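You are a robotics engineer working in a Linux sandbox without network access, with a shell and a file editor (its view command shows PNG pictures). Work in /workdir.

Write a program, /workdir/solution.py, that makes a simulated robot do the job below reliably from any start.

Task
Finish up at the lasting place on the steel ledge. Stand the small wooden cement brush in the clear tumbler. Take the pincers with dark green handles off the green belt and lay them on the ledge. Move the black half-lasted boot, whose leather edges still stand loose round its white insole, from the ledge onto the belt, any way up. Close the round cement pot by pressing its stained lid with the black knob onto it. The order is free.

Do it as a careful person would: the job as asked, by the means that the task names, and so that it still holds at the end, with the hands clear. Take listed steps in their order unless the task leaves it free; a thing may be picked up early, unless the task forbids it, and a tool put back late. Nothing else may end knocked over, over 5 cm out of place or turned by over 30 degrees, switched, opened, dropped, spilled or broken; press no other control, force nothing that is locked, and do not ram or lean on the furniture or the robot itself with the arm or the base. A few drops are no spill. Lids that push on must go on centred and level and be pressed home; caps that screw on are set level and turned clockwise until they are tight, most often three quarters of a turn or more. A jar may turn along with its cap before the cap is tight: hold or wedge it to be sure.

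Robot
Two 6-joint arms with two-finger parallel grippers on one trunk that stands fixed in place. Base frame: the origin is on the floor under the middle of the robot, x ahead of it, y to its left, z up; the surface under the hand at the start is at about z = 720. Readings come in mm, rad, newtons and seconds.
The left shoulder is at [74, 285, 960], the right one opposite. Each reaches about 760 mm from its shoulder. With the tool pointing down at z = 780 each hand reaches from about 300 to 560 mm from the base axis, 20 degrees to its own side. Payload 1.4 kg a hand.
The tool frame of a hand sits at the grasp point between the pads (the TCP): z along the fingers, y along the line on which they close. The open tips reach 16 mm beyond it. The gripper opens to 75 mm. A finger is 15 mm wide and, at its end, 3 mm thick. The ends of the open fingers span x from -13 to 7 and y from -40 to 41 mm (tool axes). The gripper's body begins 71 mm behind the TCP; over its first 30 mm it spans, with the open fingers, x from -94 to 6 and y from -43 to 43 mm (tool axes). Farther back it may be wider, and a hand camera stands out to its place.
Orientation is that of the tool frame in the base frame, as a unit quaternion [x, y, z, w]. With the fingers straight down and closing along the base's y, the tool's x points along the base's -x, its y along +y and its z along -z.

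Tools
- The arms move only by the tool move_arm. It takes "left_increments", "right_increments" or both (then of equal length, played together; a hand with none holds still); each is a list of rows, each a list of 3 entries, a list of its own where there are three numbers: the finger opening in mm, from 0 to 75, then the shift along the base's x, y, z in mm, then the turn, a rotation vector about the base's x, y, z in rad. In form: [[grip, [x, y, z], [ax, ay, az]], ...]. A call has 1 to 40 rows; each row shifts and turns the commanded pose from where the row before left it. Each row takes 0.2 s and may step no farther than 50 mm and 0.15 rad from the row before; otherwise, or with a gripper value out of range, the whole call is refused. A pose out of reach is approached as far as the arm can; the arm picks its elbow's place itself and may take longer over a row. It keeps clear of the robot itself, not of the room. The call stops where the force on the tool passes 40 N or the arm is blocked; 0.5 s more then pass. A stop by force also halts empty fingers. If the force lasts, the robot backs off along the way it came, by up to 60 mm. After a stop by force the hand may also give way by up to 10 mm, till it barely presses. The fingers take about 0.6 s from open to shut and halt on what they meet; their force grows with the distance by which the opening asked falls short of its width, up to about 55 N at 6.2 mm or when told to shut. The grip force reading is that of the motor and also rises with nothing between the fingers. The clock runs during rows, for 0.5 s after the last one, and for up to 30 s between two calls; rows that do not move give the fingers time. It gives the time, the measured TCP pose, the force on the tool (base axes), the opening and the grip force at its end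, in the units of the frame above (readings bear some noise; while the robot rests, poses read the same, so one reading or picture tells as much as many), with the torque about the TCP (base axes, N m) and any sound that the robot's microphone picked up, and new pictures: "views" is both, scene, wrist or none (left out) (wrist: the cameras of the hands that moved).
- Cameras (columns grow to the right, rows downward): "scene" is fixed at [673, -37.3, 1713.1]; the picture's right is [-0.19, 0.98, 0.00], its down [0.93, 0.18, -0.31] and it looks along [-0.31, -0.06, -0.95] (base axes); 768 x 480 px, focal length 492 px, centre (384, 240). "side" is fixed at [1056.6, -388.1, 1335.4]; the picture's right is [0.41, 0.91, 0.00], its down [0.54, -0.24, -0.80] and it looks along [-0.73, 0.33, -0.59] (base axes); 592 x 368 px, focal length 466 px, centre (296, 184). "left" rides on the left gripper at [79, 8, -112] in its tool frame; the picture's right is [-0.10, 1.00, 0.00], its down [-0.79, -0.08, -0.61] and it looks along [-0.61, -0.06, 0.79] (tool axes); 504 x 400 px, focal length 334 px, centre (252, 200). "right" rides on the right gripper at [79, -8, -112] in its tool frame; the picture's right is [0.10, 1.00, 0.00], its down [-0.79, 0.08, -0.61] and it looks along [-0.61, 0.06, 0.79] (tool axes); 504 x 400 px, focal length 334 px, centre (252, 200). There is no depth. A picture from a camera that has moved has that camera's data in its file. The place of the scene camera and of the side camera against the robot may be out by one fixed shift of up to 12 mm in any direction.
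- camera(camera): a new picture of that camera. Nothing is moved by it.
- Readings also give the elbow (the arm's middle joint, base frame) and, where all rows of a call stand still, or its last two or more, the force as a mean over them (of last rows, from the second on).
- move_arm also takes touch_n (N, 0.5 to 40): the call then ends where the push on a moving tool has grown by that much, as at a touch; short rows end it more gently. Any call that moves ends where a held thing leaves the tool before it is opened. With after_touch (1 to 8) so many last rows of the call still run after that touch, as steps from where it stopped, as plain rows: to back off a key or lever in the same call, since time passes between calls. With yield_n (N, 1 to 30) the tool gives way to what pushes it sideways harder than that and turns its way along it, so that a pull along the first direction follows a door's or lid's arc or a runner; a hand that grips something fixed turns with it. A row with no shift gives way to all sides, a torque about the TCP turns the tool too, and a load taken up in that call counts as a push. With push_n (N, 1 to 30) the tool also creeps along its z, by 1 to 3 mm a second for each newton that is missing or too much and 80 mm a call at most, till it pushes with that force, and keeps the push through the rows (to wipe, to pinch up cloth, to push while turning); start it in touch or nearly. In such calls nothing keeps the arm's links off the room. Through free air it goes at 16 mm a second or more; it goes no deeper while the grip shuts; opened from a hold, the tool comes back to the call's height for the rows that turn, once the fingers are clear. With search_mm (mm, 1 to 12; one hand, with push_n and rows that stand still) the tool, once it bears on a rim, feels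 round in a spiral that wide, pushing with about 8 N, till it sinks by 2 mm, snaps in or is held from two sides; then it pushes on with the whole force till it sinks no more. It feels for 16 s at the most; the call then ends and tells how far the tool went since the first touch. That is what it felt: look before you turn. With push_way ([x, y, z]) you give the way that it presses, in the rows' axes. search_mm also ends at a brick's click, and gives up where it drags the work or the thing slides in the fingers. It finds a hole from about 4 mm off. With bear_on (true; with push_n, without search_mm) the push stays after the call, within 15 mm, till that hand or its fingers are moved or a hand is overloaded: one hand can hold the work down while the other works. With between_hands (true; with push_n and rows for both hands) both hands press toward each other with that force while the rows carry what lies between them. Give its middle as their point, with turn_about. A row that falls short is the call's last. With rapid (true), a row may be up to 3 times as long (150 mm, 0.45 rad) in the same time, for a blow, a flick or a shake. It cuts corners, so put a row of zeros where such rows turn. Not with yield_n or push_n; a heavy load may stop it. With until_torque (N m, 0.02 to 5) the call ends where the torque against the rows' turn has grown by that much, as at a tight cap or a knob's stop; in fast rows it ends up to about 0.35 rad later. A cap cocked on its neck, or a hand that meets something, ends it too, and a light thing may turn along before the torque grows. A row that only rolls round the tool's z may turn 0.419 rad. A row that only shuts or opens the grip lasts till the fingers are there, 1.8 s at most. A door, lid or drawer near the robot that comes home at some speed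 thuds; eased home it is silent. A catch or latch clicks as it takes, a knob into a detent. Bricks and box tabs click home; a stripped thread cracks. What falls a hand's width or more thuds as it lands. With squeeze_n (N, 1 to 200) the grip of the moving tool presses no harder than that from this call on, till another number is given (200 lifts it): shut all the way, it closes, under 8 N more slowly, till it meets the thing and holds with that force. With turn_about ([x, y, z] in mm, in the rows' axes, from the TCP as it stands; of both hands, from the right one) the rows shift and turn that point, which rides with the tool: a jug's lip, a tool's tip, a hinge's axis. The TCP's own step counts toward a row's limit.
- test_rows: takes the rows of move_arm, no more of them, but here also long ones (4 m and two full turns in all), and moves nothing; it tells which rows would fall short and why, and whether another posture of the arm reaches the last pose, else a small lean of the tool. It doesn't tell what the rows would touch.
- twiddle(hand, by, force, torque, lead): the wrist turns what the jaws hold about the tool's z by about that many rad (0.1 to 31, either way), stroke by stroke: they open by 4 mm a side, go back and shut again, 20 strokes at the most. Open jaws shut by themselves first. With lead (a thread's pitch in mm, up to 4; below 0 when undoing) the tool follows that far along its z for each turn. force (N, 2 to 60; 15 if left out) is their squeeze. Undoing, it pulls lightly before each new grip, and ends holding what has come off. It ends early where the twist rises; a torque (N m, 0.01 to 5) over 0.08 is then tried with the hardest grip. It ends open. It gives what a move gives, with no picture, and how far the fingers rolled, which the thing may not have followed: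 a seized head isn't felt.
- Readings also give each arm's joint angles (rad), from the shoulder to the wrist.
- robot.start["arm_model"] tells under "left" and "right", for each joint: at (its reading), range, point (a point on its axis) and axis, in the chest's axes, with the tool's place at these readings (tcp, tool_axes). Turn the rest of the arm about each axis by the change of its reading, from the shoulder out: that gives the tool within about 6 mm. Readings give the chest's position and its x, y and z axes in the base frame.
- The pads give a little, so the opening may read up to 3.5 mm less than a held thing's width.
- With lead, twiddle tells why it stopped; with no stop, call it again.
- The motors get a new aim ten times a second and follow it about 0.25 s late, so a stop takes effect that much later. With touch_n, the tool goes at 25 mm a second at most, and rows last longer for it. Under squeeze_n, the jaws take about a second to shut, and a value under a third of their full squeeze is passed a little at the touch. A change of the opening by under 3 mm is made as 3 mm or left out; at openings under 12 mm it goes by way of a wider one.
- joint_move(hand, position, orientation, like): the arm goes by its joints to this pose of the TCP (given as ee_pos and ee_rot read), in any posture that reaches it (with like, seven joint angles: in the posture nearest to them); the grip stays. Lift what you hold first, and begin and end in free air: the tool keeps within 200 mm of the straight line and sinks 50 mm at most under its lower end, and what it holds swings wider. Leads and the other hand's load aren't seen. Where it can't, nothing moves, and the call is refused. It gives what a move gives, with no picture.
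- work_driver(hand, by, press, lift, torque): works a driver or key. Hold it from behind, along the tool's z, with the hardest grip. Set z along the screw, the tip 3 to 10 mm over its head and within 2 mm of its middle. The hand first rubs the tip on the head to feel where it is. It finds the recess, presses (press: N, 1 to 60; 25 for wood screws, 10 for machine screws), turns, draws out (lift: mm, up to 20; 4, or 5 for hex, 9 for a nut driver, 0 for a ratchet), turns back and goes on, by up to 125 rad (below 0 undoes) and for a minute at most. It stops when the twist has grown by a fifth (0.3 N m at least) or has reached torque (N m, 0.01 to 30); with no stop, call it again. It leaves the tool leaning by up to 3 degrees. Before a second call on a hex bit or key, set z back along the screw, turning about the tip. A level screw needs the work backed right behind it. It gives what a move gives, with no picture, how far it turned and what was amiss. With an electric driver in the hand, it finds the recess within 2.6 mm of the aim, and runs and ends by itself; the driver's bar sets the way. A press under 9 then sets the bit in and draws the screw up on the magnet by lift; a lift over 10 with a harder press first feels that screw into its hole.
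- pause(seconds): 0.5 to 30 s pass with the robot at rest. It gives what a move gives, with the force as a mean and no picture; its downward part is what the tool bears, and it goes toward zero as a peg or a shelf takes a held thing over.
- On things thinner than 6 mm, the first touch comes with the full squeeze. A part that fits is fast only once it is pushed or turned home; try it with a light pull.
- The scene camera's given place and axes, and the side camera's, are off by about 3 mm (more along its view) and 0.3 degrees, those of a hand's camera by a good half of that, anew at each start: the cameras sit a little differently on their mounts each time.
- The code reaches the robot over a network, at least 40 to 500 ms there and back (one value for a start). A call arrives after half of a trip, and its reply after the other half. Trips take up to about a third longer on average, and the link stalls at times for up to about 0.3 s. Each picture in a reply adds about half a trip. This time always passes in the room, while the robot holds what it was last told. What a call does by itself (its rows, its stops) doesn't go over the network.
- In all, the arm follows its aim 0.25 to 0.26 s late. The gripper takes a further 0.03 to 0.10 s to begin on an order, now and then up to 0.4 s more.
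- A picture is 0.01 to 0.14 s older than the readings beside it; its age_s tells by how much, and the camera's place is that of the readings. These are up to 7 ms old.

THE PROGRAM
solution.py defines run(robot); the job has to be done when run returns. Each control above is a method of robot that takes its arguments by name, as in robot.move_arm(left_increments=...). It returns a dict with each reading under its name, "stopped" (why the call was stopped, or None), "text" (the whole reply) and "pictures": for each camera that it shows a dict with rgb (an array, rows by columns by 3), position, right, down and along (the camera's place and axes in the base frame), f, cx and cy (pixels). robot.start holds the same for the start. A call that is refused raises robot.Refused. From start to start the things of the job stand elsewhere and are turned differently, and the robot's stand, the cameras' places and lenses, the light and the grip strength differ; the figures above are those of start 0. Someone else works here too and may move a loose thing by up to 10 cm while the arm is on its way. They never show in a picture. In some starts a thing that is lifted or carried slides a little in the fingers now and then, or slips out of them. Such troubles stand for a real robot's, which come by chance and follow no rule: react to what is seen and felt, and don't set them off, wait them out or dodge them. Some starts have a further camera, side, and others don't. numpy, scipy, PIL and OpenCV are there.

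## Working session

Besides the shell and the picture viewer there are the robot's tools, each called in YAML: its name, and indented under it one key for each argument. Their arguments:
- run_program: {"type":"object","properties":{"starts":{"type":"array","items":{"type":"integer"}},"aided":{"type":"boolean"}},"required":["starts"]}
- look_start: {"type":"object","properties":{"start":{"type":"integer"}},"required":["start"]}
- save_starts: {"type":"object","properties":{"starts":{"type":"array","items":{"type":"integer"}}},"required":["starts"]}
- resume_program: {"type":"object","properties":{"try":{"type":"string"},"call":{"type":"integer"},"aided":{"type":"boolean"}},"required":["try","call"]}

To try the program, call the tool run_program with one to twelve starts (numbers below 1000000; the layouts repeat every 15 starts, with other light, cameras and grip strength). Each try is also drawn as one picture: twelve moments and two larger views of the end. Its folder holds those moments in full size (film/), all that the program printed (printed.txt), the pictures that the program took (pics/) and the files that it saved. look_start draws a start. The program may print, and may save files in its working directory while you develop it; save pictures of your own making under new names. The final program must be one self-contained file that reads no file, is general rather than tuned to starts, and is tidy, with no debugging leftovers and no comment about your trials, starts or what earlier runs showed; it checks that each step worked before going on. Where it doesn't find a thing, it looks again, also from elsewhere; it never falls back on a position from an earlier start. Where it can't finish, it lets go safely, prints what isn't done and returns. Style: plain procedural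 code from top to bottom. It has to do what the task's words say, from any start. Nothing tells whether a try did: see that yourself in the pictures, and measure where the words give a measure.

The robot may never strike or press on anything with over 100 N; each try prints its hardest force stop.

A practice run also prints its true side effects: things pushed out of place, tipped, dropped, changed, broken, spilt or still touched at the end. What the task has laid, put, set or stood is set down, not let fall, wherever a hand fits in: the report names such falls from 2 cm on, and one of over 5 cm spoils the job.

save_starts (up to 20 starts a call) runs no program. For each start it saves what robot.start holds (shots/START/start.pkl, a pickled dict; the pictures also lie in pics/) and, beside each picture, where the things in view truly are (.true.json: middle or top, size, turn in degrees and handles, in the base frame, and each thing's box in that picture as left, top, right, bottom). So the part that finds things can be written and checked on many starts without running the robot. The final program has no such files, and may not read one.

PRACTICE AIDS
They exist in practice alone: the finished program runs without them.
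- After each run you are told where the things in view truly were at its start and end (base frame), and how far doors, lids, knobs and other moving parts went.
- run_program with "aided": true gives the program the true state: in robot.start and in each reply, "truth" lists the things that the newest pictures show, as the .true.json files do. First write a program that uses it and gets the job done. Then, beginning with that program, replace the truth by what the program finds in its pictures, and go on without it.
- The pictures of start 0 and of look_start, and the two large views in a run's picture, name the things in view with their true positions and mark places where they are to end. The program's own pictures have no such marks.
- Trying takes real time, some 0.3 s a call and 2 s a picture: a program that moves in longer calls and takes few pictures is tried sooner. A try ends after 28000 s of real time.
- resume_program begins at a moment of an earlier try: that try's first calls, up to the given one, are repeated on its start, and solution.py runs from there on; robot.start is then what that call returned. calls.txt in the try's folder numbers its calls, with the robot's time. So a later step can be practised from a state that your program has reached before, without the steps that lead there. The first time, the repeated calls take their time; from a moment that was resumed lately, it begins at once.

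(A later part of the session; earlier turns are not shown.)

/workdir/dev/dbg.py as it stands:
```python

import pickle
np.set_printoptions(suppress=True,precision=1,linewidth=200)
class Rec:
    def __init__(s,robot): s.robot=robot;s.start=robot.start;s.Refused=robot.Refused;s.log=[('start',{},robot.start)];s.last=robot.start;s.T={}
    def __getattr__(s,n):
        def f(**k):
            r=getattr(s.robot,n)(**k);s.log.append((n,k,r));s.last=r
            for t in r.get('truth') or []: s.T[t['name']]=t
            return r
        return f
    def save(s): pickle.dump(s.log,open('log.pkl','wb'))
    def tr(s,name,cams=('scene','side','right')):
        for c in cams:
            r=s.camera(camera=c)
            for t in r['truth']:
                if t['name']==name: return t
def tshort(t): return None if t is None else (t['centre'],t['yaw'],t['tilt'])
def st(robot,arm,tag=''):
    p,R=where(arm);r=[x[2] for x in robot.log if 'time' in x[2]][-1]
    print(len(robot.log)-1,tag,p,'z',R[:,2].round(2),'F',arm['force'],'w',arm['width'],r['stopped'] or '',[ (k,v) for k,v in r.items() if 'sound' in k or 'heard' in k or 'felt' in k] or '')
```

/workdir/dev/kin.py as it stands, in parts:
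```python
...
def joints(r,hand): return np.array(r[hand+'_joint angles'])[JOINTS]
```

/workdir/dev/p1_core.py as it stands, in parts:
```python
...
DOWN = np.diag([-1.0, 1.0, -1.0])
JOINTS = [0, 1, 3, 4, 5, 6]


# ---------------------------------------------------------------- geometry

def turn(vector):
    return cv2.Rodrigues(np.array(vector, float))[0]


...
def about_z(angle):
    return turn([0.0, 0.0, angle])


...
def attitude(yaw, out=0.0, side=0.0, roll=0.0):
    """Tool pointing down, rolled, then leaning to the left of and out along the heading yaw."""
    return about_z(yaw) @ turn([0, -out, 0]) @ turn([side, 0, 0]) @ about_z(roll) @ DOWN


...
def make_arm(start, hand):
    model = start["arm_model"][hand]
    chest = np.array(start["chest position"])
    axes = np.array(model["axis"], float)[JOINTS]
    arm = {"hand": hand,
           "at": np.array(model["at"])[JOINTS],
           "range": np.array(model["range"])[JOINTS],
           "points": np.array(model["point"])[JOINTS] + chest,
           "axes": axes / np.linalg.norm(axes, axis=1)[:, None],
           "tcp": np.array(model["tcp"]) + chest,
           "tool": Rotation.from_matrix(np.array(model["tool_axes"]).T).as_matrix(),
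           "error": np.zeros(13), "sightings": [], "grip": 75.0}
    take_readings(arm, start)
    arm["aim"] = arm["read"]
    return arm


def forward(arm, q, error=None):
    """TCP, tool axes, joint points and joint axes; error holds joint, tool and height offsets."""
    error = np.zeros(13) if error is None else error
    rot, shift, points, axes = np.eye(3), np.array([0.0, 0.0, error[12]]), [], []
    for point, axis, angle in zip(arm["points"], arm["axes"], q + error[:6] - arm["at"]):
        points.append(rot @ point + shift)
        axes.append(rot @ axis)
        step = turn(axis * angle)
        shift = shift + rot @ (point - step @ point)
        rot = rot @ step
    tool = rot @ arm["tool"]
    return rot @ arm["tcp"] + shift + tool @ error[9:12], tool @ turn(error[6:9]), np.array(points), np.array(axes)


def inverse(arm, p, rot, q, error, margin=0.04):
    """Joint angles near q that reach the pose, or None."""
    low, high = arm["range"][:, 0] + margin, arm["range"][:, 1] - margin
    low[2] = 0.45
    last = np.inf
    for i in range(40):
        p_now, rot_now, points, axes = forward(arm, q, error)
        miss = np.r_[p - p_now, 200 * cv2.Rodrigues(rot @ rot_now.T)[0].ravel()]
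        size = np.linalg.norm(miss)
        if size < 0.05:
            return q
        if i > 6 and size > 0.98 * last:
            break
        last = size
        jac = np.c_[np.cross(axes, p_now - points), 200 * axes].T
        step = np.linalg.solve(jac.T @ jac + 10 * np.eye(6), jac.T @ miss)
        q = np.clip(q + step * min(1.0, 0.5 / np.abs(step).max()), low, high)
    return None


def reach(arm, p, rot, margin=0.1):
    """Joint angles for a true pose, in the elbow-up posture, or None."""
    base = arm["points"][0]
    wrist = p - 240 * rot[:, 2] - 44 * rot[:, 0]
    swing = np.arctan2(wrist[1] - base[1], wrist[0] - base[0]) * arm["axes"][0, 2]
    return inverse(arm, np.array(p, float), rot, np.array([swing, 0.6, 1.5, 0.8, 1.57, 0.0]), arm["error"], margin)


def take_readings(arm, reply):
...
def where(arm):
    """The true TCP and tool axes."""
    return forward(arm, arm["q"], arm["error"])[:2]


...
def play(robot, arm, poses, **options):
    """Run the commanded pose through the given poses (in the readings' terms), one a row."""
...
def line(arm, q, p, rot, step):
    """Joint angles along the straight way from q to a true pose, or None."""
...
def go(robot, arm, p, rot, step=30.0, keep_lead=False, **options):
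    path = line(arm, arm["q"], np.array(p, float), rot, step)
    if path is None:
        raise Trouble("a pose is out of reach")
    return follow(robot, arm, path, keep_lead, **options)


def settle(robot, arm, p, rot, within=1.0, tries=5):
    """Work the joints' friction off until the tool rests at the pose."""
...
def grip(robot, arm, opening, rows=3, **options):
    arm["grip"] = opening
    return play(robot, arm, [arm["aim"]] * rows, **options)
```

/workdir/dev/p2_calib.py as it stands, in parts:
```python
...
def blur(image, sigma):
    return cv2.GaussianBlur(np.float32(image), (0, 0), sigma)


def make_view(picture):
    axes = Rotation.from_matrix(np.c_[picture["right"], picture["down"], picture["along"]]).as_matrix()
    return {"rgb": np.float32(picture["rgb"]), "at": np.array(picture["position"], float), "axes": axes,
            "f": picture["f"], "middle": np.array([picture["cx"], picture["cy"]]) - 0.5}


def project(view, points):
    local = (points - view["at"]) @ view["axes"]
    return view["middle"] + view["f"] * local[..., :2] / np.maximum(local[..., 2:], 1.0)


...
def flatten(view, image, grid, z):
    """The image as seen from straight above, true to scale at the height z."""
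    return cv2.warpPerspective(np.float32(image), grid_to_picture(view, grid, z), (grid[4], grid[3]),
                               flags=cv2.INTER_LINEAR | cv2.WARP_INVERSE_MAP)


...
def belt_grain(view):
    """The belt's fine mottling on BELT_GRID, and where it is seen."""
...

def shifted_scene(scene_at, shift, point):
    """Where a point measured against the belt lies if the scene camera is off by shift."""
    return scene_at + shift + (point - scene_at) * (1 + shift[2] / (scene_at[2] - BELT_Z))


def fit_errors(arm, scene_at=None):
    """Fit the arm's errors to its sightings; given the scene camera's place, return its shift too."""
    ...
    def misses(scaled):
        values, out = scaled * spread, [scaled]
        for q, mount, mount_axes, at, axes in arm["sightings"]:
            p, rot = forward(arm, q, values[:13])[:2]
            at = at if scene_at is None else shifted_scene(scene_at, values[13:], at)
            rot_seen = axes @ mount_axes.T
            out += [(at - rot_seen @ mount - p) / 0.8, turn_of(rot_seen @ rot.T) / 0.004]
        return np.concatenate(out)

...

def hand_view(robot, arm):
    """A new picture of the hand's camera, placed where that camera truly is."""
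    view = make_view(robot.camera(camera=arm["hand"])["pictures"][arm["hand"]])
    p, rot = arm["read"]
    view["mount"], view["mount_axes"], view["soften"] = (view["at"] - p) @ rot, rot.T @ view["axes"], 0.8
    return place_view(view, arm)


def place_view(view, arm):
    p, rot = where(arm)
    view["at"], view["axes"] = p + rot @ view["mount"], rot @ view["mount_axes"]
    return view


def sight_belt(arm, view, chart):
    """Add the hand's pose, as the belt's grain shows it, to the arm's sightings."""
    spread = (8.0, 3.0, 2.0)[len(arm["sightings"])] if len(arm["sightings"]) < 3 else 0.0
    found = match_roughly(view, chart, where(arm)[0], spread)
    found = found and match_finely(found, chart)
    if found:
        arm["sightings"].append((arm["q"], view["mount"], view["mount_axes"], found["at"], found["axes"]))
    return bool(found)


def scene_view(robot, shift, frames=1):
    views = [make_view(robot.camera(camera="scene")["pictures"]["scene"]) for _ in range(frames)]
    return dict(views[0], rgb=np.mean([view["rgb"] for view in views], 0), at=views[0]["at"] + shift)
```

```bash
cd /workdir/dev; python3 - <<'E'
s=open('p1_core.py').read()
s=s.replace('''"error": np.zeros(13)''','''"error": np.zeros(len(ERROR_SPREAD))''')
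s=s.replace('''JOINTS = [0, 1, 3, 4, 5, 6]
''','''JOINTS = [0, 1, 3, 4, 5, 6]
# Likely size of an arm's errors: joint zeros, tool turn, tool shift, base shift, sag of three joints.
ERROR_SPREAD = np.r_[np.radians([0.7, 1, 2, 5, 2, 3]), np.radians([0.3] * 3), [2] * 3, [15] * 3, np.radians([1, 1.5, 2])]
''')
a=s.index('def forward');b=s.index('def inverse')
s=s[:a]+'''def forward(arm, q, error=None):
    """TCP, tool axes, joint points and joint axes: as read, or with the errors as they truly are."""
    rot, shift, points, axes = np.eye(3), np.zeros(3), [], []
    if error is not None:
        lean = np.cumsum(q[1:4])
        levers = np.array([0.66, 0.63, 0.35]) * np.sin(lean - [0, 0.24, 0])
        q, shift = q + error[:6], error[12:15]
        q[1:4] += error[15:18] * np.cumsum(levers[::-1])[::-1]
    for point, axis, angle in zip(arm["points"], arm["axes"], q - arm["at"]):
        points.append(rot @ point + shift)
        axes.append(rot @ axis)
        step = turn(axis * angle)
        shift = shift + rot @ (point - step @ point)
        rot = rot @ step
    tcp, tool = rot @ arm["tcp"] + shift, rot @ arm["tool"]
    if error is not None:
        tcp, tool = tcp + tool @ error[9:12], tool @ turn(error[6:9])
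    return tcp, tool, np.array(points), np.array(axes)


'''+s[b:]
open('p1_core.py','w').write(s)
s=open('p2_calib.py').read()
a=s.index('def shifted_scene');b=s.index('def hand_view')
s=s[:a]+'''def fit_errors(arm):
    """Fit the arm's errors to its sightings; returns how far off each sighting remains (mm)."""
    def misses(scaled):
        out = [scaled]
        for q, p_seen, rot_seen in arm["sightings"]:
            p, rot = forward(arm, q, scaled * ERROR_SPREAD)[:2]
            out += [p_seen - p, cv2.Rodrigues(rot_seen @ rot.T)[0].ravel() * 250]
        return np.concatenate(out)

    fit = least_squares(misses, arm["error"] / ERROR_SPREAD, loss="soft_l1", f_scale=2.0, ftol=1e-4)
    arm["error"] = fit.x * ERROR_SPREAD
    return np.linalg.norm(fit.fun[len(ERROR_SPREAD):].reshape(-1, 6), axis=1)


'''+s[b:]
s=s.replace('''        arm["sightings"].append((arm["q"], view["mount"], view["mount_axes"], found["at"], found["axes"]))
    return bool(found)''','''        rot = found["axes"] @ view["mount_axes"].T
        arm["sightings"].append((arm["q"], found["at"] - rot @ view["mount"], rot))
        fit_errors(arm)
    return found''')
s=s.replace('def scene_view(robot, shift, frames=1):','def scene_view(robot, frames=1):').replace(''', at=views[0]["at"] + shift)''',')')
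s=s.replace('(8.0, 3.0, 2.0)','(8.0, 4.0, 2.0)')
open('p2_calib.py','w').write(s)
E
cat > off.py <<'E'
import pickle,time,json,sys,glob
from PIL import Image
import os
for _f in sorted(glob.glob('/workdir/dev/p[0-9]_*.py')): exec(compile(open(_f).read(),_f,'exec'))
np.set_printoptions(suppress=True,precision=1,linewidth=200)
def load(run): return pickle.load(open(f'/workdir/runs/{run}/log.pkl','rb'))
def save(ims,cols,name='/tmp/m0.png'):
    ims=[np.clip(i,0,255).astype(np.uint8) for i in ims];ims=[np.dstack([i]*3) if i.ndim==2 else i for i in ims]
    H=max(i.shape[0] for i in ims);W=max(i.shape[1] for i in ims);rows=-(-len(ims)//cols)
    o=np.zeros((rows*H,cols*W,3),np.uint8)
    for k,i in enumerate(ims): o[k//cols*H:k//cols*H+i.shape[0],k%cols*W:k%cols*W+i.shape[1]]=i
    Image.fromarray(o).save(name)
def replay(run,nscene=3,verbose=False):
    L=load(run)
    scs=[make_view(r['pictures']['scene']) for n,k,r in L[1:] if 'scene' in r['pictures']][:nscene]
    sc=dict(scs[0],rgb=np.mean([v['rgb'] for v in scs],0));chart=belt_grain(sc)
    arm=make_arm(L[0][2],'right');views=[]
    for i,(n,k,r) in enumerate(L):
        if 'time' in r: take_readings(arm,r)
        if i and 'right' in r['pictures']:
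            view=make_view(r['pictures']['right']);p,rot=arm['read']
            view["mount"], view["mount_axes"], view["soften"] = (view["at"] - p) @ rot, rot.T @ view["axes"], 0.8
            place_view(view,arm);f=sight_belt(arm,view,chart);view=f or view
            view.update(ok=bool(f),i=i,q=arm['q'],width=arm['width']);views.append(view)
    for v in views:
        if not v['ok']: arm['q']=v['q'];place_view(v,arm)
    return L,sc,chart,arm,views
E
cat > /tmp/a.py <<'E'
exec(open('/workdir/dev/off.py').read())
ims=[]
for run in('003_start0','003_start2','004_start3','004_start5'):
    L,sc,chart,arm,views=replay(run)
    print([int(v['ok']) for v in views],fit_errors(arm))
    t=[t for t in L[0][2]['truth'] if t['name']=='lasting pincers'][0];c=np.array(t['centre']);a=np.radians(t['yaw'])
    u,v=np.meshgrid(np.arange(-150,150,.5),np.arange(-90,90,.5));P=c+np.stack([u,v,u*0],-1)@about_z(a).T
    st=[]
    for w in views:
        if not w['ok']:continue
        uv=np.float32(project(w,P));im=cv2.remap(w['rgb'],uv[...,0],uv[...,1],cv2.INTER_LINEAR)
        fing=np.float32(cv2.dilate(np.uint8(np.max([blur(x['rgb'],1).max(2) for x in views],0)<95),np.ones((9,9))));fing[300:]=1
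        ok=cv2.remap(1-fing,uv[...,0],uv[...,1],cv2.INTER_LINEAR)>.99
        im[~ok]=np.nan;st.append(im)
    ims.append(np.nan_to_num(np.nanmedian(st,0)))
pickle.dump(ims,open('/tmp/pinc.pkl','wb'))
save(ims,2)
E
python3 /tmp/a.py 2>&1 | grep -v -i warn
```

```text
[1, 1, 1, 1, 1, 1, 1, 1, 1, 1, 1, 1, 1, 1, 1, 1, 1, 1, 1, 1, 1, 1] [2.5 2.4 2.  1.7 1.8 3.  1.2 2.2 2.2 3.2 2.5 2.3 1.3 2.5 1.3 1.7 2.2 1.5 2.8 1.4 2.9 2.1]
[1, 1, 1, 1, 1, 1, 1, 1, 1, 1, 1, 1, 1, 1, 1, 1, 1, 1, 1, 1, 1, 1] [2.8 3.3 1.5 0.7 2.1 1.4 1.1 1.3 1.8 1.9 2.1 1.9 1.2 2.4 2.9 1.6 1.9 1.4 1.9 2.3 1.1 2.5]
[0, 0, 1, 0, 1, 0, 1, 1, 1, 1, 1, 1, 1, 0, 1, 1, 1, 1, 1, 1, 1, 1, 1, 1] [2.1 2.4 2.5 1.4 1.4 1.7 0.8 3.1 7.6 2.5 2.3 2.4 1.1 0.9 2.5 2.5 2.  1.9 1.6]
[1, 1, 1, 0, 1, 1, 1, 1, 0, 1, 1, 0, 1, 0, 1, 1, 1, 1, 1, 1, 1, 0, 1, 1] [3.5 1.3 1.5 1.3 1.9 3.  2.3 4.6 2.  3.  1.2 2.3 4.2 2.5 2.1 2.9 2.1 2.  4.2]
```

View /tmp/m0.png

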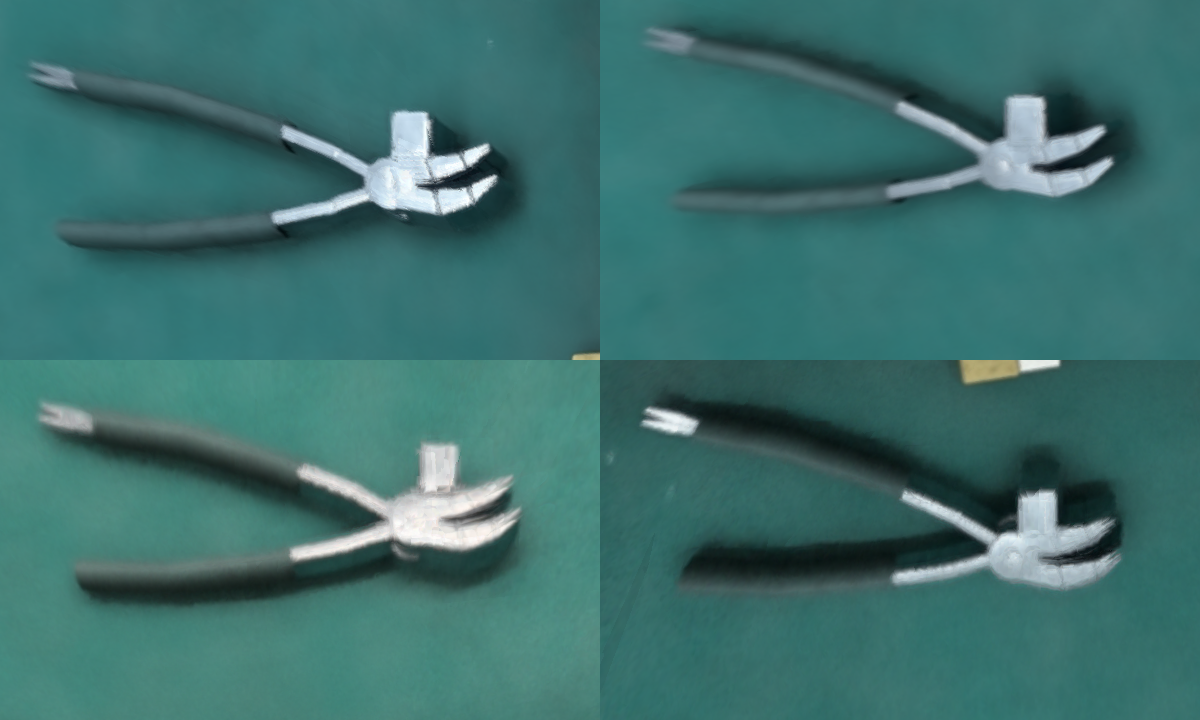

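```bash
cd /workdir/dev; cat > exp4.py <<'E'
def look(robot,arm,p,R):
    go(robot,arm,p,R,45);take_readings(arm,robot.pause(seconds=.5));return hand_view(robot,arm)
def run(robot):
    robot=Rec(robot)
    left=make_arm(robot.start,'left');arm=make_arm(robot.start,'right')
    go(robot,left,[250,330,980],DOWN,45);go(robot,left,[170,560,980],attitude(1.1),45)
    go(robot,arm,[200,-560,980],attitude(-1.0),45)
    scene=scene_view(robot,3);chart=belt_grain(scene);n=0
    go(robot,arm,[330,-400,960],attitude(-.3),45)
    for p,a in [([480,-330,930],(0,-.1)),([520,-200,900],(.3,-.1,.4,.8)),([480,-420,880],(-.3,-.1,-.4,-1.)),([430,-280,900],(0,.3))]:
        print(bool(sight_belt(arm,look(robot,arm,p,attitude(*a)),chart)))
    for p,a in [([440,-400,790],(-.1,.4)),([505,-400,770],(-.2,0)),([400,-400,900],(-.2,0)),([250,-410,860],(-.3,0)),([279,-411,815],(-.4,0)),([279,-380,900],(-.3,0)),([250,-180,890],(.3,0)),([230,-180,860],(.3,.4)),([330,-180,900],(.3,-.1,0,1.7)),([400,-180,880],(.3,-.5)),([300,-50,900],(.8,.2)),([245,100,880],(1.1,.4))]:
        try: look(robot,arm,p,attitude(*a))
        except Trouble: print('no',p)
    robot.save()
E
cat p1_core.py p2_calib.py dbg.py exp4.py > ../solution.py
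```

```text
(no output)
```

run_program:
  starts: [0]
  aided: true

```text
start 0: the program crashed; ended at 11 s after 7 calls; force stops 0; side effects: none; picture: runs/005_start0/film.png
truly, at the start (base frame, mm): cement brush middle [457.0, -310.0, 720.0], turned 0.0 degrees; tea glass top [245.0, 147.0, 732.0], turned -98.0 degrees; lasting pincers middle [604.0, -134.0, 724.0], turned -177.0 degrees; steel ledge top [307.0, 350.0, 720.0], turned 0.0 degrees; half-lasted boot middle [330.0, -181.0, 755.0], turned -89.0 degrees; cement pot middle [279.0, -411.0, 751.0], turned -172.0 degrees; outer ball margin of the first open boot middle [247.0, -203.0, 799.0], turned to 72.0 degrees (shut 0.0, open 125.0); outer heel margin of the first open boot middle [246.0, -130.0, 790.0], turned to 72.0 degrees (shut 0.0, open 125.0); tumbler middle [245.0, 147.0, 766.0], turned -98.0 degrees; inner heel margin of the first open boot middle [241.0, -135.0, 730.0], turned to 72.0 degrees (shut 0.0, open 125.0); lasted boot middle [516.0, 116.0, 749.0], turned 84.0 degrees; cement pot lid middle [510.0, -400.0, 733.0], turned 0.0 degrees; green pincer handle middle [609.0, -109.0, 724.0], turned to 12.9 degrees (shut 0.0, open 32.0)
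truly, at the end (base frame, mm): cement brush middle [457.0, -310.0, 720.0], turned 0.0 degrees; tea glass top [245.0, 147.0, 732.0], turned -98.0 degrees; lasting pincers middle [604.0, -134.0, 724.0], turned -177.0 degrees; steel ledge top [307.0, 350.0, 720.0], turned 0.0 degrees; half-lasted boot middle [330.0, -181.0, 755.0], turned -89.0 degrees; cement pot middle [279.0, -411.0, 751.0], turned -172.0 degrees; outer ball margin of the first open boot middle [247.0, -203.0, 799.0], turned to 72.0 degrees (shut 0.0, open 125.0); cement pot lid middle [510.0, -400.0, 733.0], turned 0.0 degrees; outer heel margin of the first open boot middle [246.0, -130.0, 790.0], turned to 72.0 degrees (shut 0.0, open 125.0); inner heel margin of the first open boot middle [241.0, -135.0, 730.0], turned to 72.0 degrees (shut 0.0, open 125.0); flask cap middle [152.0, 722.0, 636.0], turned 0.0 degrees; lasted boot middle [526.0, 446.0, 779.0], turned -19.0 degrees; start button middle [551.0, -717.0, 788.0], slid to -0.0 (shut 0.0, open 4.0); lasted boot middle [543.0, 638.0, 779.0], turned 2.0 degrees
truly, parts that move: outer ball margin of the first open boot turns from 0 (shut) to 125 (open) degrees: 72 at the start, 72 to 72 on the way, 72 at the end; outer heel margin of the first open boot turns from 0 (shut) to 125 (open) degrees: 72 at the start, 72 to 72 on the way, 72 at the end; inner heel margin of the first open boot turns from 0 (shut) to 125 (open) degrees: 72 at the start, 72 to 72 on the way, 72 at the end; green pincer handle turns from 0 (shut) to 32 (open) degrees: 12.9 at the start, 12.9 to 12.9 on the way, 12.9 at the end; start button slides from 0 (shut) to 4 (open) mm: -0 at the start, -0 to -0 on the way, -0 at the end
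Traceback (most recent call last):
  File "solution.py", line 394, in run
    print(bool(sight_belt(arm,look(robot,arm,p,attitude(*a)),chart)))
                              ~~~~^^^^^^^^^^^^^^^^^^^^^^^^^^
  File "solution.py", line 385, in look
    go(robot,arm,p,R,45);take_readings(arm,robot.pause(seconds=.5));return hand_view(robot,arm)
    ~~^^^^^^^^^^^^^^^^^^
  File "solution.py", line 174, in go
    raise Trouble("a pose is out of reach")
<run_path>.Trouble: a pose is out of reach
```

```bash
cd /workdir/dev; cat > /tmp/a.py <<'E'
exec(open('/workdir/dev/off.py').read())
L=load('005_start0')
a=[r['pictures']['right']['rgb'] for n,k,r in L[1:] if 'right' in r['pictures']][4:]
a=[255*(x/255.)**.7 for x in a]
save([x[:330] for x in a],3)
E
python3 /tmp/a.py
```

```text
Traceback (most recent call last):
  File "/tmp/a.py", line 2, in <module>
    L=load('005_start0')
  File "<string>", line 6, in load
FileNotFoundError: [Errno 2] No such file or directory: '/workdir/runs/005_start0/log.pkl'
```

View /tmp/m0.png

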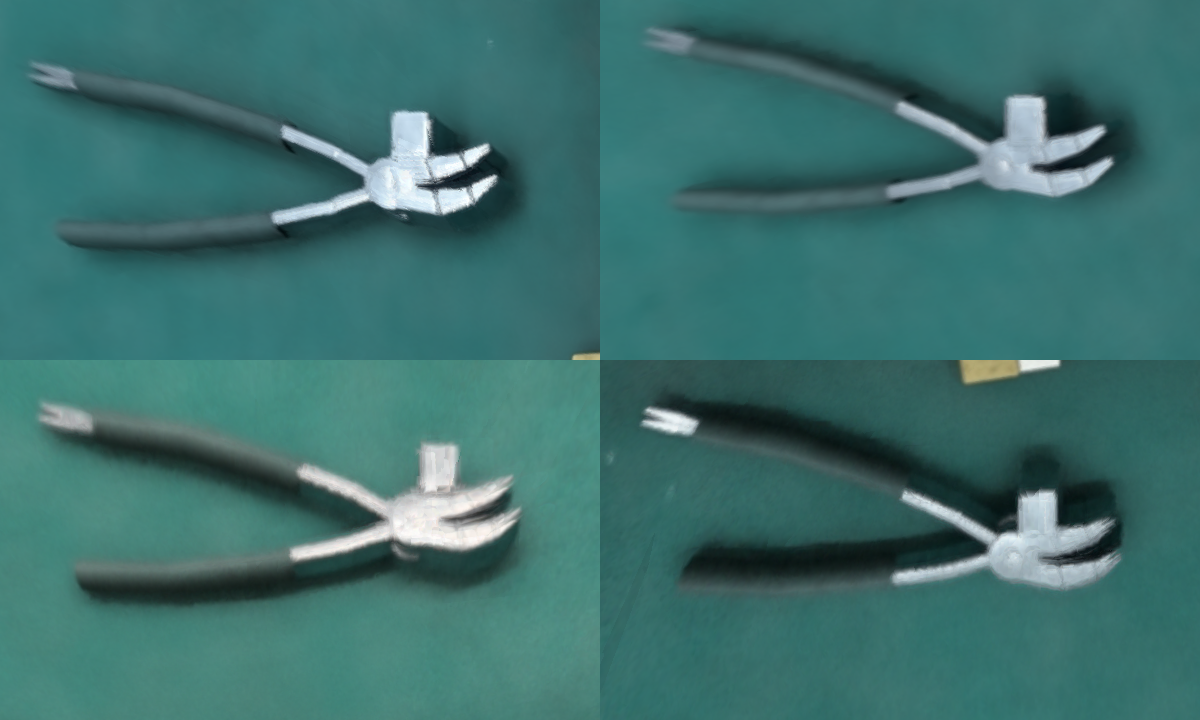

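```bash
cd /workdir/dev; cat > /tmp/a.py <<'E'
exec(open('/workdir/dev/off.py').read())
arm=make_arm(pickle.load(open('/workdir/shots/0/start.pkl','rb')),'right')
for roll in(0,1.57):
  print('roll',roll)
  for z in(730,790,850,900,950):
    s=''
    for r in(170,220,270,330,400,450,500,550,600,650,700):
        ok=[t for t in range(-45,95,5) if reach(arm,np.array([60+r,-300,z]),attitude(0,np.radians(t),0,roll)) is not None]
        s+=f' {r}:'+(f'{ok[0]}..{ok[-1]}' if ok else '-')
    print(z,s)
E
python3 /tmp/a.py
```

```text
roll 0
730  170:-45..15 220:-45..30 270:-45..45 330:-30..55 400:-20..60 450:-5..65 500:5..70 550:15..80 600:30..85 650:40..90 700:55..90
790  170:-45..25 220:-45..35 270:-40..45 330:-25..60 400:-15..65 450:-5..70 500:5..75 550:20..80 600:30..90 650:40..90 700:55..90
850  170:-45..35 220:-40..40 270:-30..50 330:-20..65 400:-10..75 450:0..80 500:10..80 550:20..85 600:30..90 650:45..90 700:55..90
900  170:-35..50 220:-30..55 270:-20..60 330:-15..70 400:-5..80 450:5..85 500:15..85 550:25..90 600:35..90 650:45..90 700:60..90
950  170:-20..50 220:-15..70 270:-10..70 330:-5..80 400:5..90 450:10..90 500:20..90 550:30..90 600:40..90 650:50..90 700:65..90
roll 1.57
730  170:-45..10 220:-45..20 270:-45..40 330:-35..50 400:-25..55 450:-15..60 500:-5..70 550:5..75 600:20..85 650:30..90 700:50..90
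790  170:-45..15 220:-45..25 270:-40..35 330:-30..55 400:-20..60 450:-10..65 500:-5..75 550:10..80 600:20..85 650:30..90 700:45..90
850  170:-45..25 220:-40..35 270:-30..40 330:-25..55 400:-15..70 450:-5..75 500:0..80 550:10..85 600:20..90 650:35..90 700:50..90
900  170:-30..45 220:-25..45 270:-20..50 330:-15..60 400:-10..75 450:0..80 500:5..85 550:15..90 600:25..90 650:35..90 700:50..90
950  170:-15..60 220:-15..60 270:-10..60 330:-5..70 400:0..80 450:5..85 500:10..90 550:20..90 600:30..90 650:40..90 700:55..90
```

```bash
cd /workdir/dev; sed -i 's/for p,a in \[(\[480,-330,930\].*$/for p,a in [([420,-330,930],(0,.05)),([470,-200,900],(.3,.1,.4,.8)),([440,-420,880],(-.3,.05,-.3,-.8)),([430,-280,900],(0,.3))]:/' exp4.py; sed -i 's/(\[400,-180,880\],(.3,-.5))/([400,-180,870],(.3,-.2))/' exp4.py; cat p1_core.py p2_calib.py dbg.py exp4.py > ../solution.py
```

```text
(no output)
```

run_program:
  starts: [0]
  aided: true

```text
start 0: the program ran to its end; ended at 79 s after 55 calls; force stops 0; side effects: none; picture: runs/006_start0/film.png
truly, at the start (base frame, mm): cement brush middle [457.0, -310.0, 720.0], turned 0.0 degrees; tea glass top [245.0, 147.0, 732.0], turned -98.0 degrees; lasting pincers middle [604.0, -134.0, 724.0], turned -177.0 degrees; steel ledge top [307.0, 350.0, 720.0], turned 0.0 degrees; half-lasted boot middle [330.0, -181.0, 755.0], turned -89.0 degrees; cement pot middle [279.0, -411.0, 751.0], turned -172.0 degrees; outer ball margin of the first open boot middle [247.0, -203.0, 799.0], turned to 72.0 degrees (shut 0.0, open 125.0); outer heel margin of the first open boot middle [246.0, -130.0, 790.0], turned to 72.0 degrees (shut 0.0, open 125.0); tumbler middle [245.0, 147.0, 766.0], turned -98.0 degrees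; inner heel margin of the first open boot middle [241.0, -135.0, 730.0], turned to 72.0 degrees (shut 0.0, open 125.0); lasted boot middle [516.0, 116.0, 749.0], turned 84.0 degrees; cement pot lid middle [510.0, -400.0, 733.0], turned 0.0 degrees; green pincer handle middle [609.0, -109.0, 724.0], turned to 12.9 degrees (shut 0.0, open 32.0)
truly, at the end (base frame, mm): cement brush middle [457.0, -310.0, 720.0], turned 0.0 degrees; tea glass top [245.0, 147.0, 732.0], turned -98.0 degrees; lasting pincers middle [604.0, -134.0, 724.0], turned -177.0 degrees; steel ledge top [307.0, 350.0, 720.0], turned 0.0 degrees; half-lasted boot middle [330.0, -181.0, 755.0], turned -89.0 degrees; cement pot middle [279.0, -411.0, 751.0], turned -172.0 degrees; tumbler middle [245.0, 147.0, 766.0], turned -98.0 degrees; outer heel margin of the first open boot middle [246.0, -130.0, 790.0], turned to 72.0 degrees (shut 0.0, open 125.0); inner heel margin of the first open boot middle [241.0, -135.0, 730.0], turned to 72.0 degrees (shut 0.0, open 125.0); lasted boot middle [516.0, 116.0, 749.0], turned 84.0 degrees; outer ball margin of the first open boot middle [247.0, -203.0, 799.0], turned to 72.0 degrees (shut 0.0, open 125.0); flask cap middle [152.0, 722.0, 636.0], turned 0.0 degrees; lasted boot middle [526.0, 446.0, 779.0], turned -19.0 degrees; lasted boot middle [543.0, 638.0, 779.0], turned 2.0 degrees
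truly, parts that move: outer ball margin of the first open boot turns from 0 (shut) to 125 (open) degrees: 72 at the start, 72 to 72 on the way, 72 at the end; outer heel margin of the first open boot turns from 0 (shut) to 125 (open) degrees: 72 at the start, 72 to 72 on the way, 72 at the end; inner heel margin of the first open boot turns from 0 (shut) to 125 (open) degrees: 72 at the start, 72 to 72 on the way, 72 at the end; green pincer handle turns from 0 (shut) to 32 (open) degrees: 12.9 at the start, 12.9 to 12.9 on the way, 12.9 at the end; start button slides from 0 (shut) to 4 (open) mm: -0 at the start, -0 to -0 on the way, -0 at the end; belt direction switch turns from -40 (shut) to 40 (open) degrees: -40 at the start, -40 to -40 on the way, -40 at the end; stop button slides from 0 (shut) to 4 (open) mm: -0 at the start, -0 to -0 on the way, -0 at the end; inner ball margin of the first open boot turns from 0 (shut) to 125 (open) degrees: 72 at the start, 72 to 72 on the way, 72 at the end
True
True
True
True
```

```bash
cd /workdir/dev; cat > /tmp/a.py <<'E'
exec(open('/workdir/dev/off.py').read())
L=load('006_start0')
a=[r['pictures']['right']['rgb'] for n,k,r in L[1:] if 'right' in r['pictures']][4:]
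a=[255*(x/255.)**.7 for x in a]
save([x[:330] for x in a],3)
E
python3 /tmp/a.py
```

```text
(no output)
```

View /tmp/m0.png

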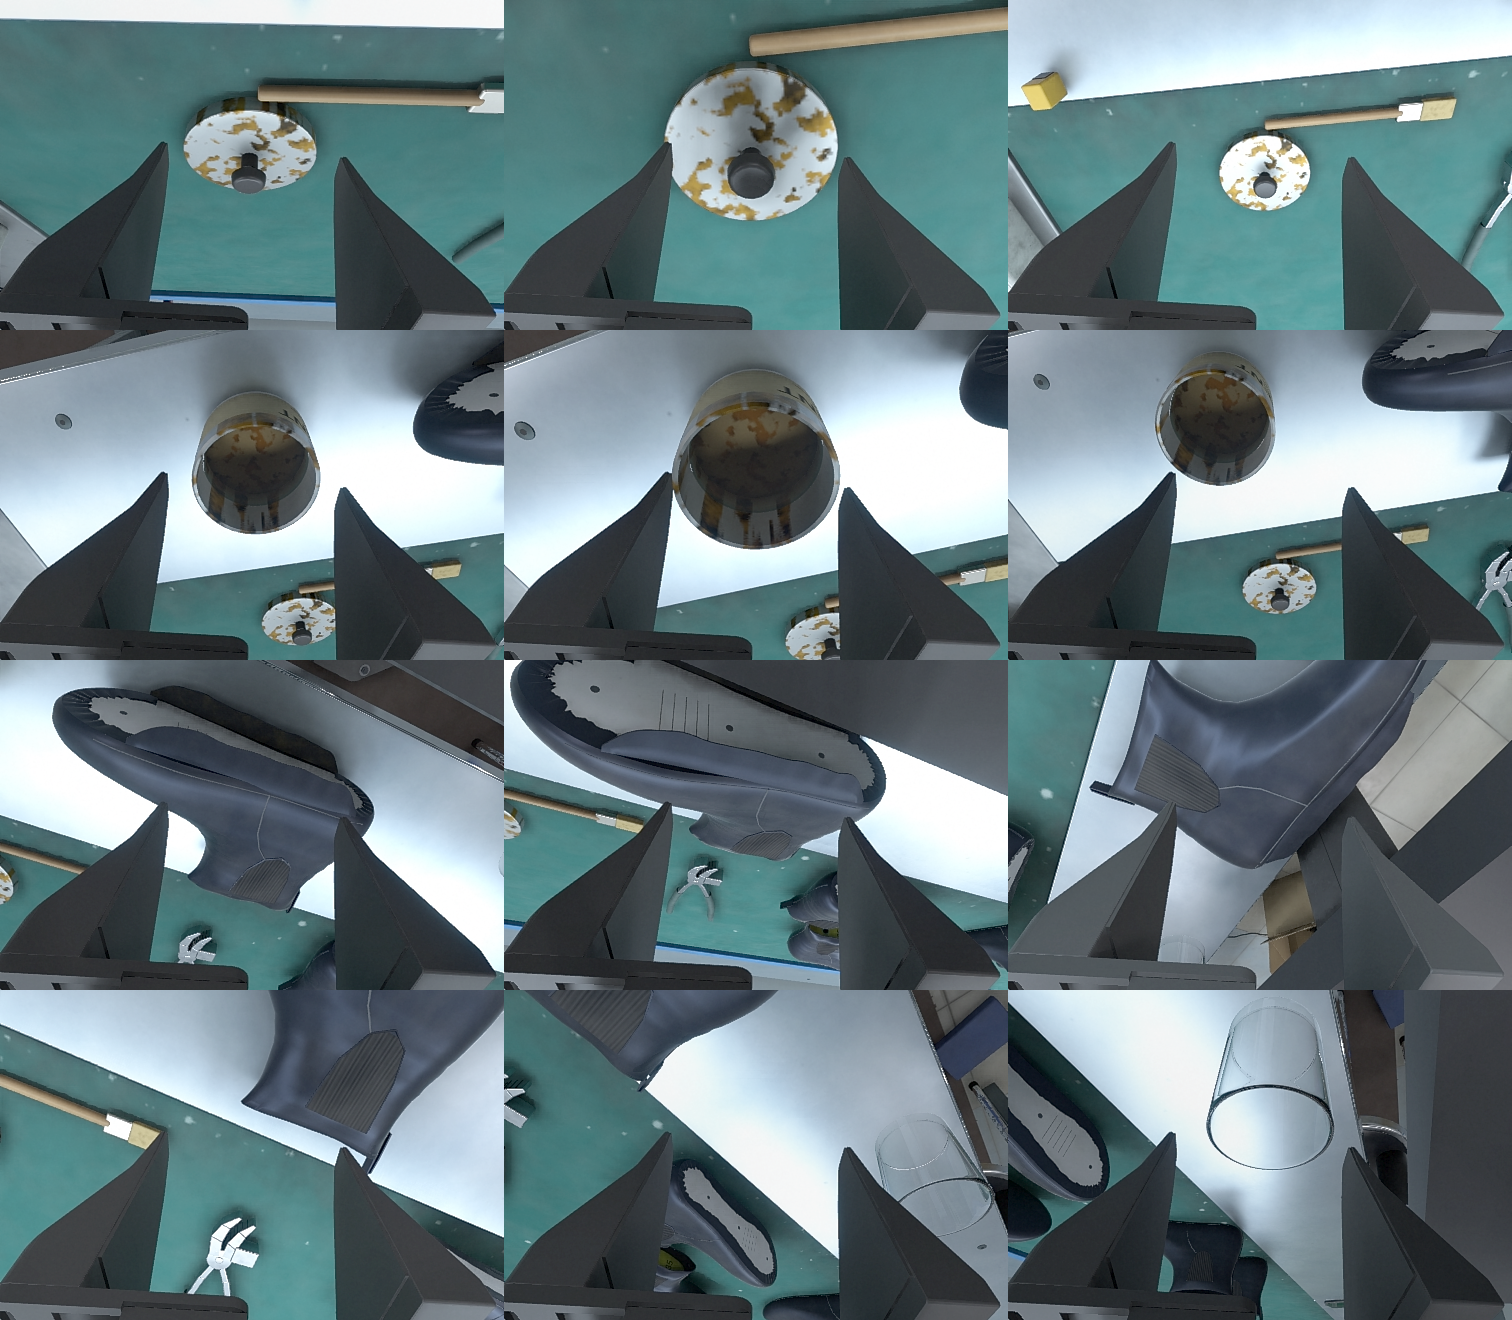

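```bash
cd /workdir/dev; cat > /tmp/a.py <<'E'
exec(open('/workdir/dev/off.py').read())
L,sc,chart,arm,views=replay('006_start0')
print([int(v['ok']) for v in views])
def gridl(im,g,step=20):
    im=np.ascontiguousarray(np.clip(255*(im/255.)**.6,0,255).astype(np.uint8))
    for k in range(-1000,1000,step):
        r=int((k-g[0])/g[2]);c=int((k-g[1])/g[2])
        if 0<=r<g[3]: cv2.line(im,(0,r),(6,r),(255,0,0));cv2.putText(im,str(k),(8,r+4),0,.33,(255,0,0))
        if 0<=c<g[4]: cv2.line(im,(c,0),(c,6),(255,0,0));cv2.putText(im,str(k),(c-14,16),0,.33,(255,0,0))
        for k2 in range(-1000,1000,step):
            cv2.circle(im,(int((k2-g[1])/g[2]),r),1,(255,0,0),-1)
    return im
ims=[]
for run,z in(('003_start1',760),('004_start3',760)):
    v=[make_view(r['pictures']['scene']) for n,k,r in load(run)[1:] if 'scene' in r['pictures']];v=dict(v[0],rgb=np.mean([x['rgb'] for x in v],0))
    g=(210,-340,.5,440,620);ims.append(gridl(flatten(v,v['rgb'],g,z),g));print(v['at'])
g=(440,-480,.25,600,620);ims.append(gridl(flatten(views[5],views[5]['rgb'],g,730),g,10))
g=(420,-420,.35,300,620);ims.append(gridl(flatten(views[6],views[6]['rgb'],g,721),g,20))
save(ims,2)
print(views[5]['at'],views[4]['at'])
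E
python3 /tmp/a.py
```

```text
[1, 1, 1, 1, 1, 1, 1, 1, 0, 1, 1, 0, 0, 1, 1, 0]
[ 440.4 -292.3 2071. ]
[ 580.8 -295.7 2043.8]
[ 424.4 -393.6  882.6] [ 325.6 -395.4  866. ]
```

View /tmp/m0.png

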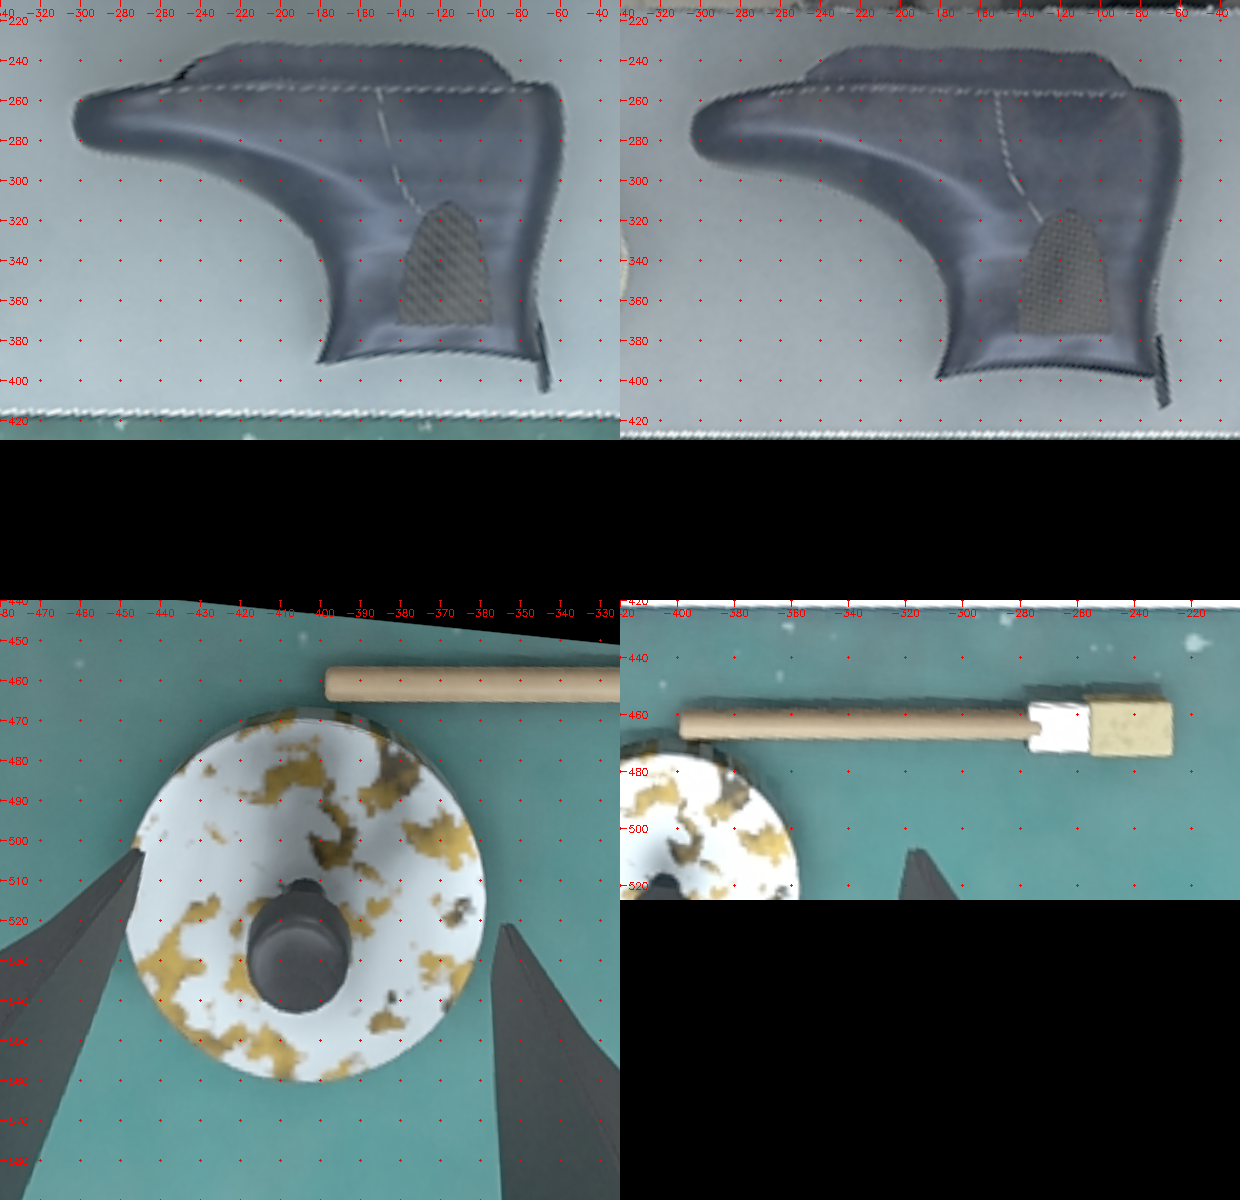

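```bash
cd /workdir/dev; cat >> dbg.py <<'E'
def look(robot,arm,p,R):
    go(robot,arm,p,R,45);take_readings(arm,robot.pause(seconds=.5));return hand_view(robot,arm)
def setup(robot):
    left=make_arm(robot.start,'left');arm=make_arm(robot.start,'right')
    go(robot,left,[250,330,980],DOWN,45);go(robot,left,[170,560,980],attitude(1.1),45)
    go(robot,arm,[200,-560,980],attitude(-1.0),45)
    scene=scene_view(robot,3);chart=belt_grain(scene);n=0
    go(robot,arm,[330,-400,960],attitude(-.3),45)
    for p,a in [([420,-330,930],(0,.05)),([470,-200,900],(.3,.1,.4,.8)),([440,-420,880],(-.3,.05,-.3,-.8)),([430,-280,900],(0,.3))]:
        sight_belt(arm,look(robot,arm,p,attitude(*a)),chart)
    return arm,chart
E
cat > exp5.py <<'E'
def run(robot):
    robot=Rec(robot)
    try: body(robot)
    finally: robot.save()
def body(robot):
    arm,chart=setup(robot);off=np.array([5,-3.5,0])
    lid=np.array([510,-400,750.])+off;R=attitude(-.2,.15)
    sight_belt(arm,look(robot,arm,lid+[-40,0,90],R),chart)
    grip(robot,arm,45);go(robot,arm,lid+[0,0,25],R);settle(robot,arm,lid+[0,0,25],R);st(robot,arm,'above')
    go(robot,arm,lid,R,8,True);settle(robot,arm,lid,R);st(robot,arm,'at');hand_view(robot,arm)
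    grip(robot,arm,0,5);st(robot,arm,'shut');hand_view(robot,arm);print(tshort(robot.tr('cement pot lid')))
    p0,R0=where(arm)
    go(robot,arm,p0+[0,0,90],R0,15);st(robot,arm,'up');hand_view(robot,arm);print(tshort(robot.tr('cement pot lid')))
    pot=np.array([279,-411,782.])+off;R=about_z(-.2)@R0;d=about_z(-.2)@(p0-[*lid[:2],716])
    for h in(45,20,6):
        go(robot,arm,pot+d+[0,0,h],R,20);settle(robot,arm,pot+d+[0,0,h],R);st(robot,arm,'over');hand_view(robot,arm);print(tshort(robot.tr('cement pot lid')))
    for h in(0,-5,-10,-15,-20):
        go(robot,arm,pot+d+[0,0,h],R,3,h==0) if h==0 else play(robot,arm,[(arm['aim'][0]-[0,0,2.5*k],arm['aim'][1]) for k in(1,2)])
        st(robot,arm,f'down {h}');print(tshort(robot.tr('cement pot lid')),tshort(robot.T['cement pot']))
    r=play(robot,arm,[arm['aim']]*10,push_n=28,push_way=[0,0,-1]);print(r['text'][:20],r['text'].split('chest axes')[1][50:]);st(robot,arm,'push');print(tshort(robot.tr('cement pot lid')))
    arm['aim']=arm['read'];grip(robot,arm,45);st(robot,arm,'open');p,R=where(arm);go(robot,arm,p+[0,0,70],R);hand_view(robot,arm);print(tshort(robot.tr('cement pot lid')))
    # boot
    R=attitude(0,0,0,-np.pi/2);b=np.array([270,-260,755.])+off
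    grip(robot,arm,65);go(robot,arm,b+[0,0,110],R);go(robot,arm,b+[0,0,70],R);settle(robot,arm,b+[0,0,70],R);hand_view(robot,arm)
    go(robot,arm,b,R,12,True);st(robot,arm,'at toe');grip(robot,arm,0,6);st(robot,arm,'shut');hand_view(robot,arm);print(tshort(robot.tr('half-lasted boot')))
    for h in(15,30,50):
        go(robot,arm,b+[0,0,h],R,6);st(robot,arm,'lift');print(tshort(robot.tr('half-lasted boot')))
    hand_view(robot,arm);robot.camera(camera='side')
    go(robot,arm,b+[0,0,0],R,6);st(robot,arm,'back');print(tshort(robot.tr('half-lasted boot')))
    grip(robot,arm,65);go(robot,arm,b+[0,0,110],R)
E
cat p1_core.py p2_calib.py dbg.py exp5.py > ../solution.py
```

```text
(no output)
```

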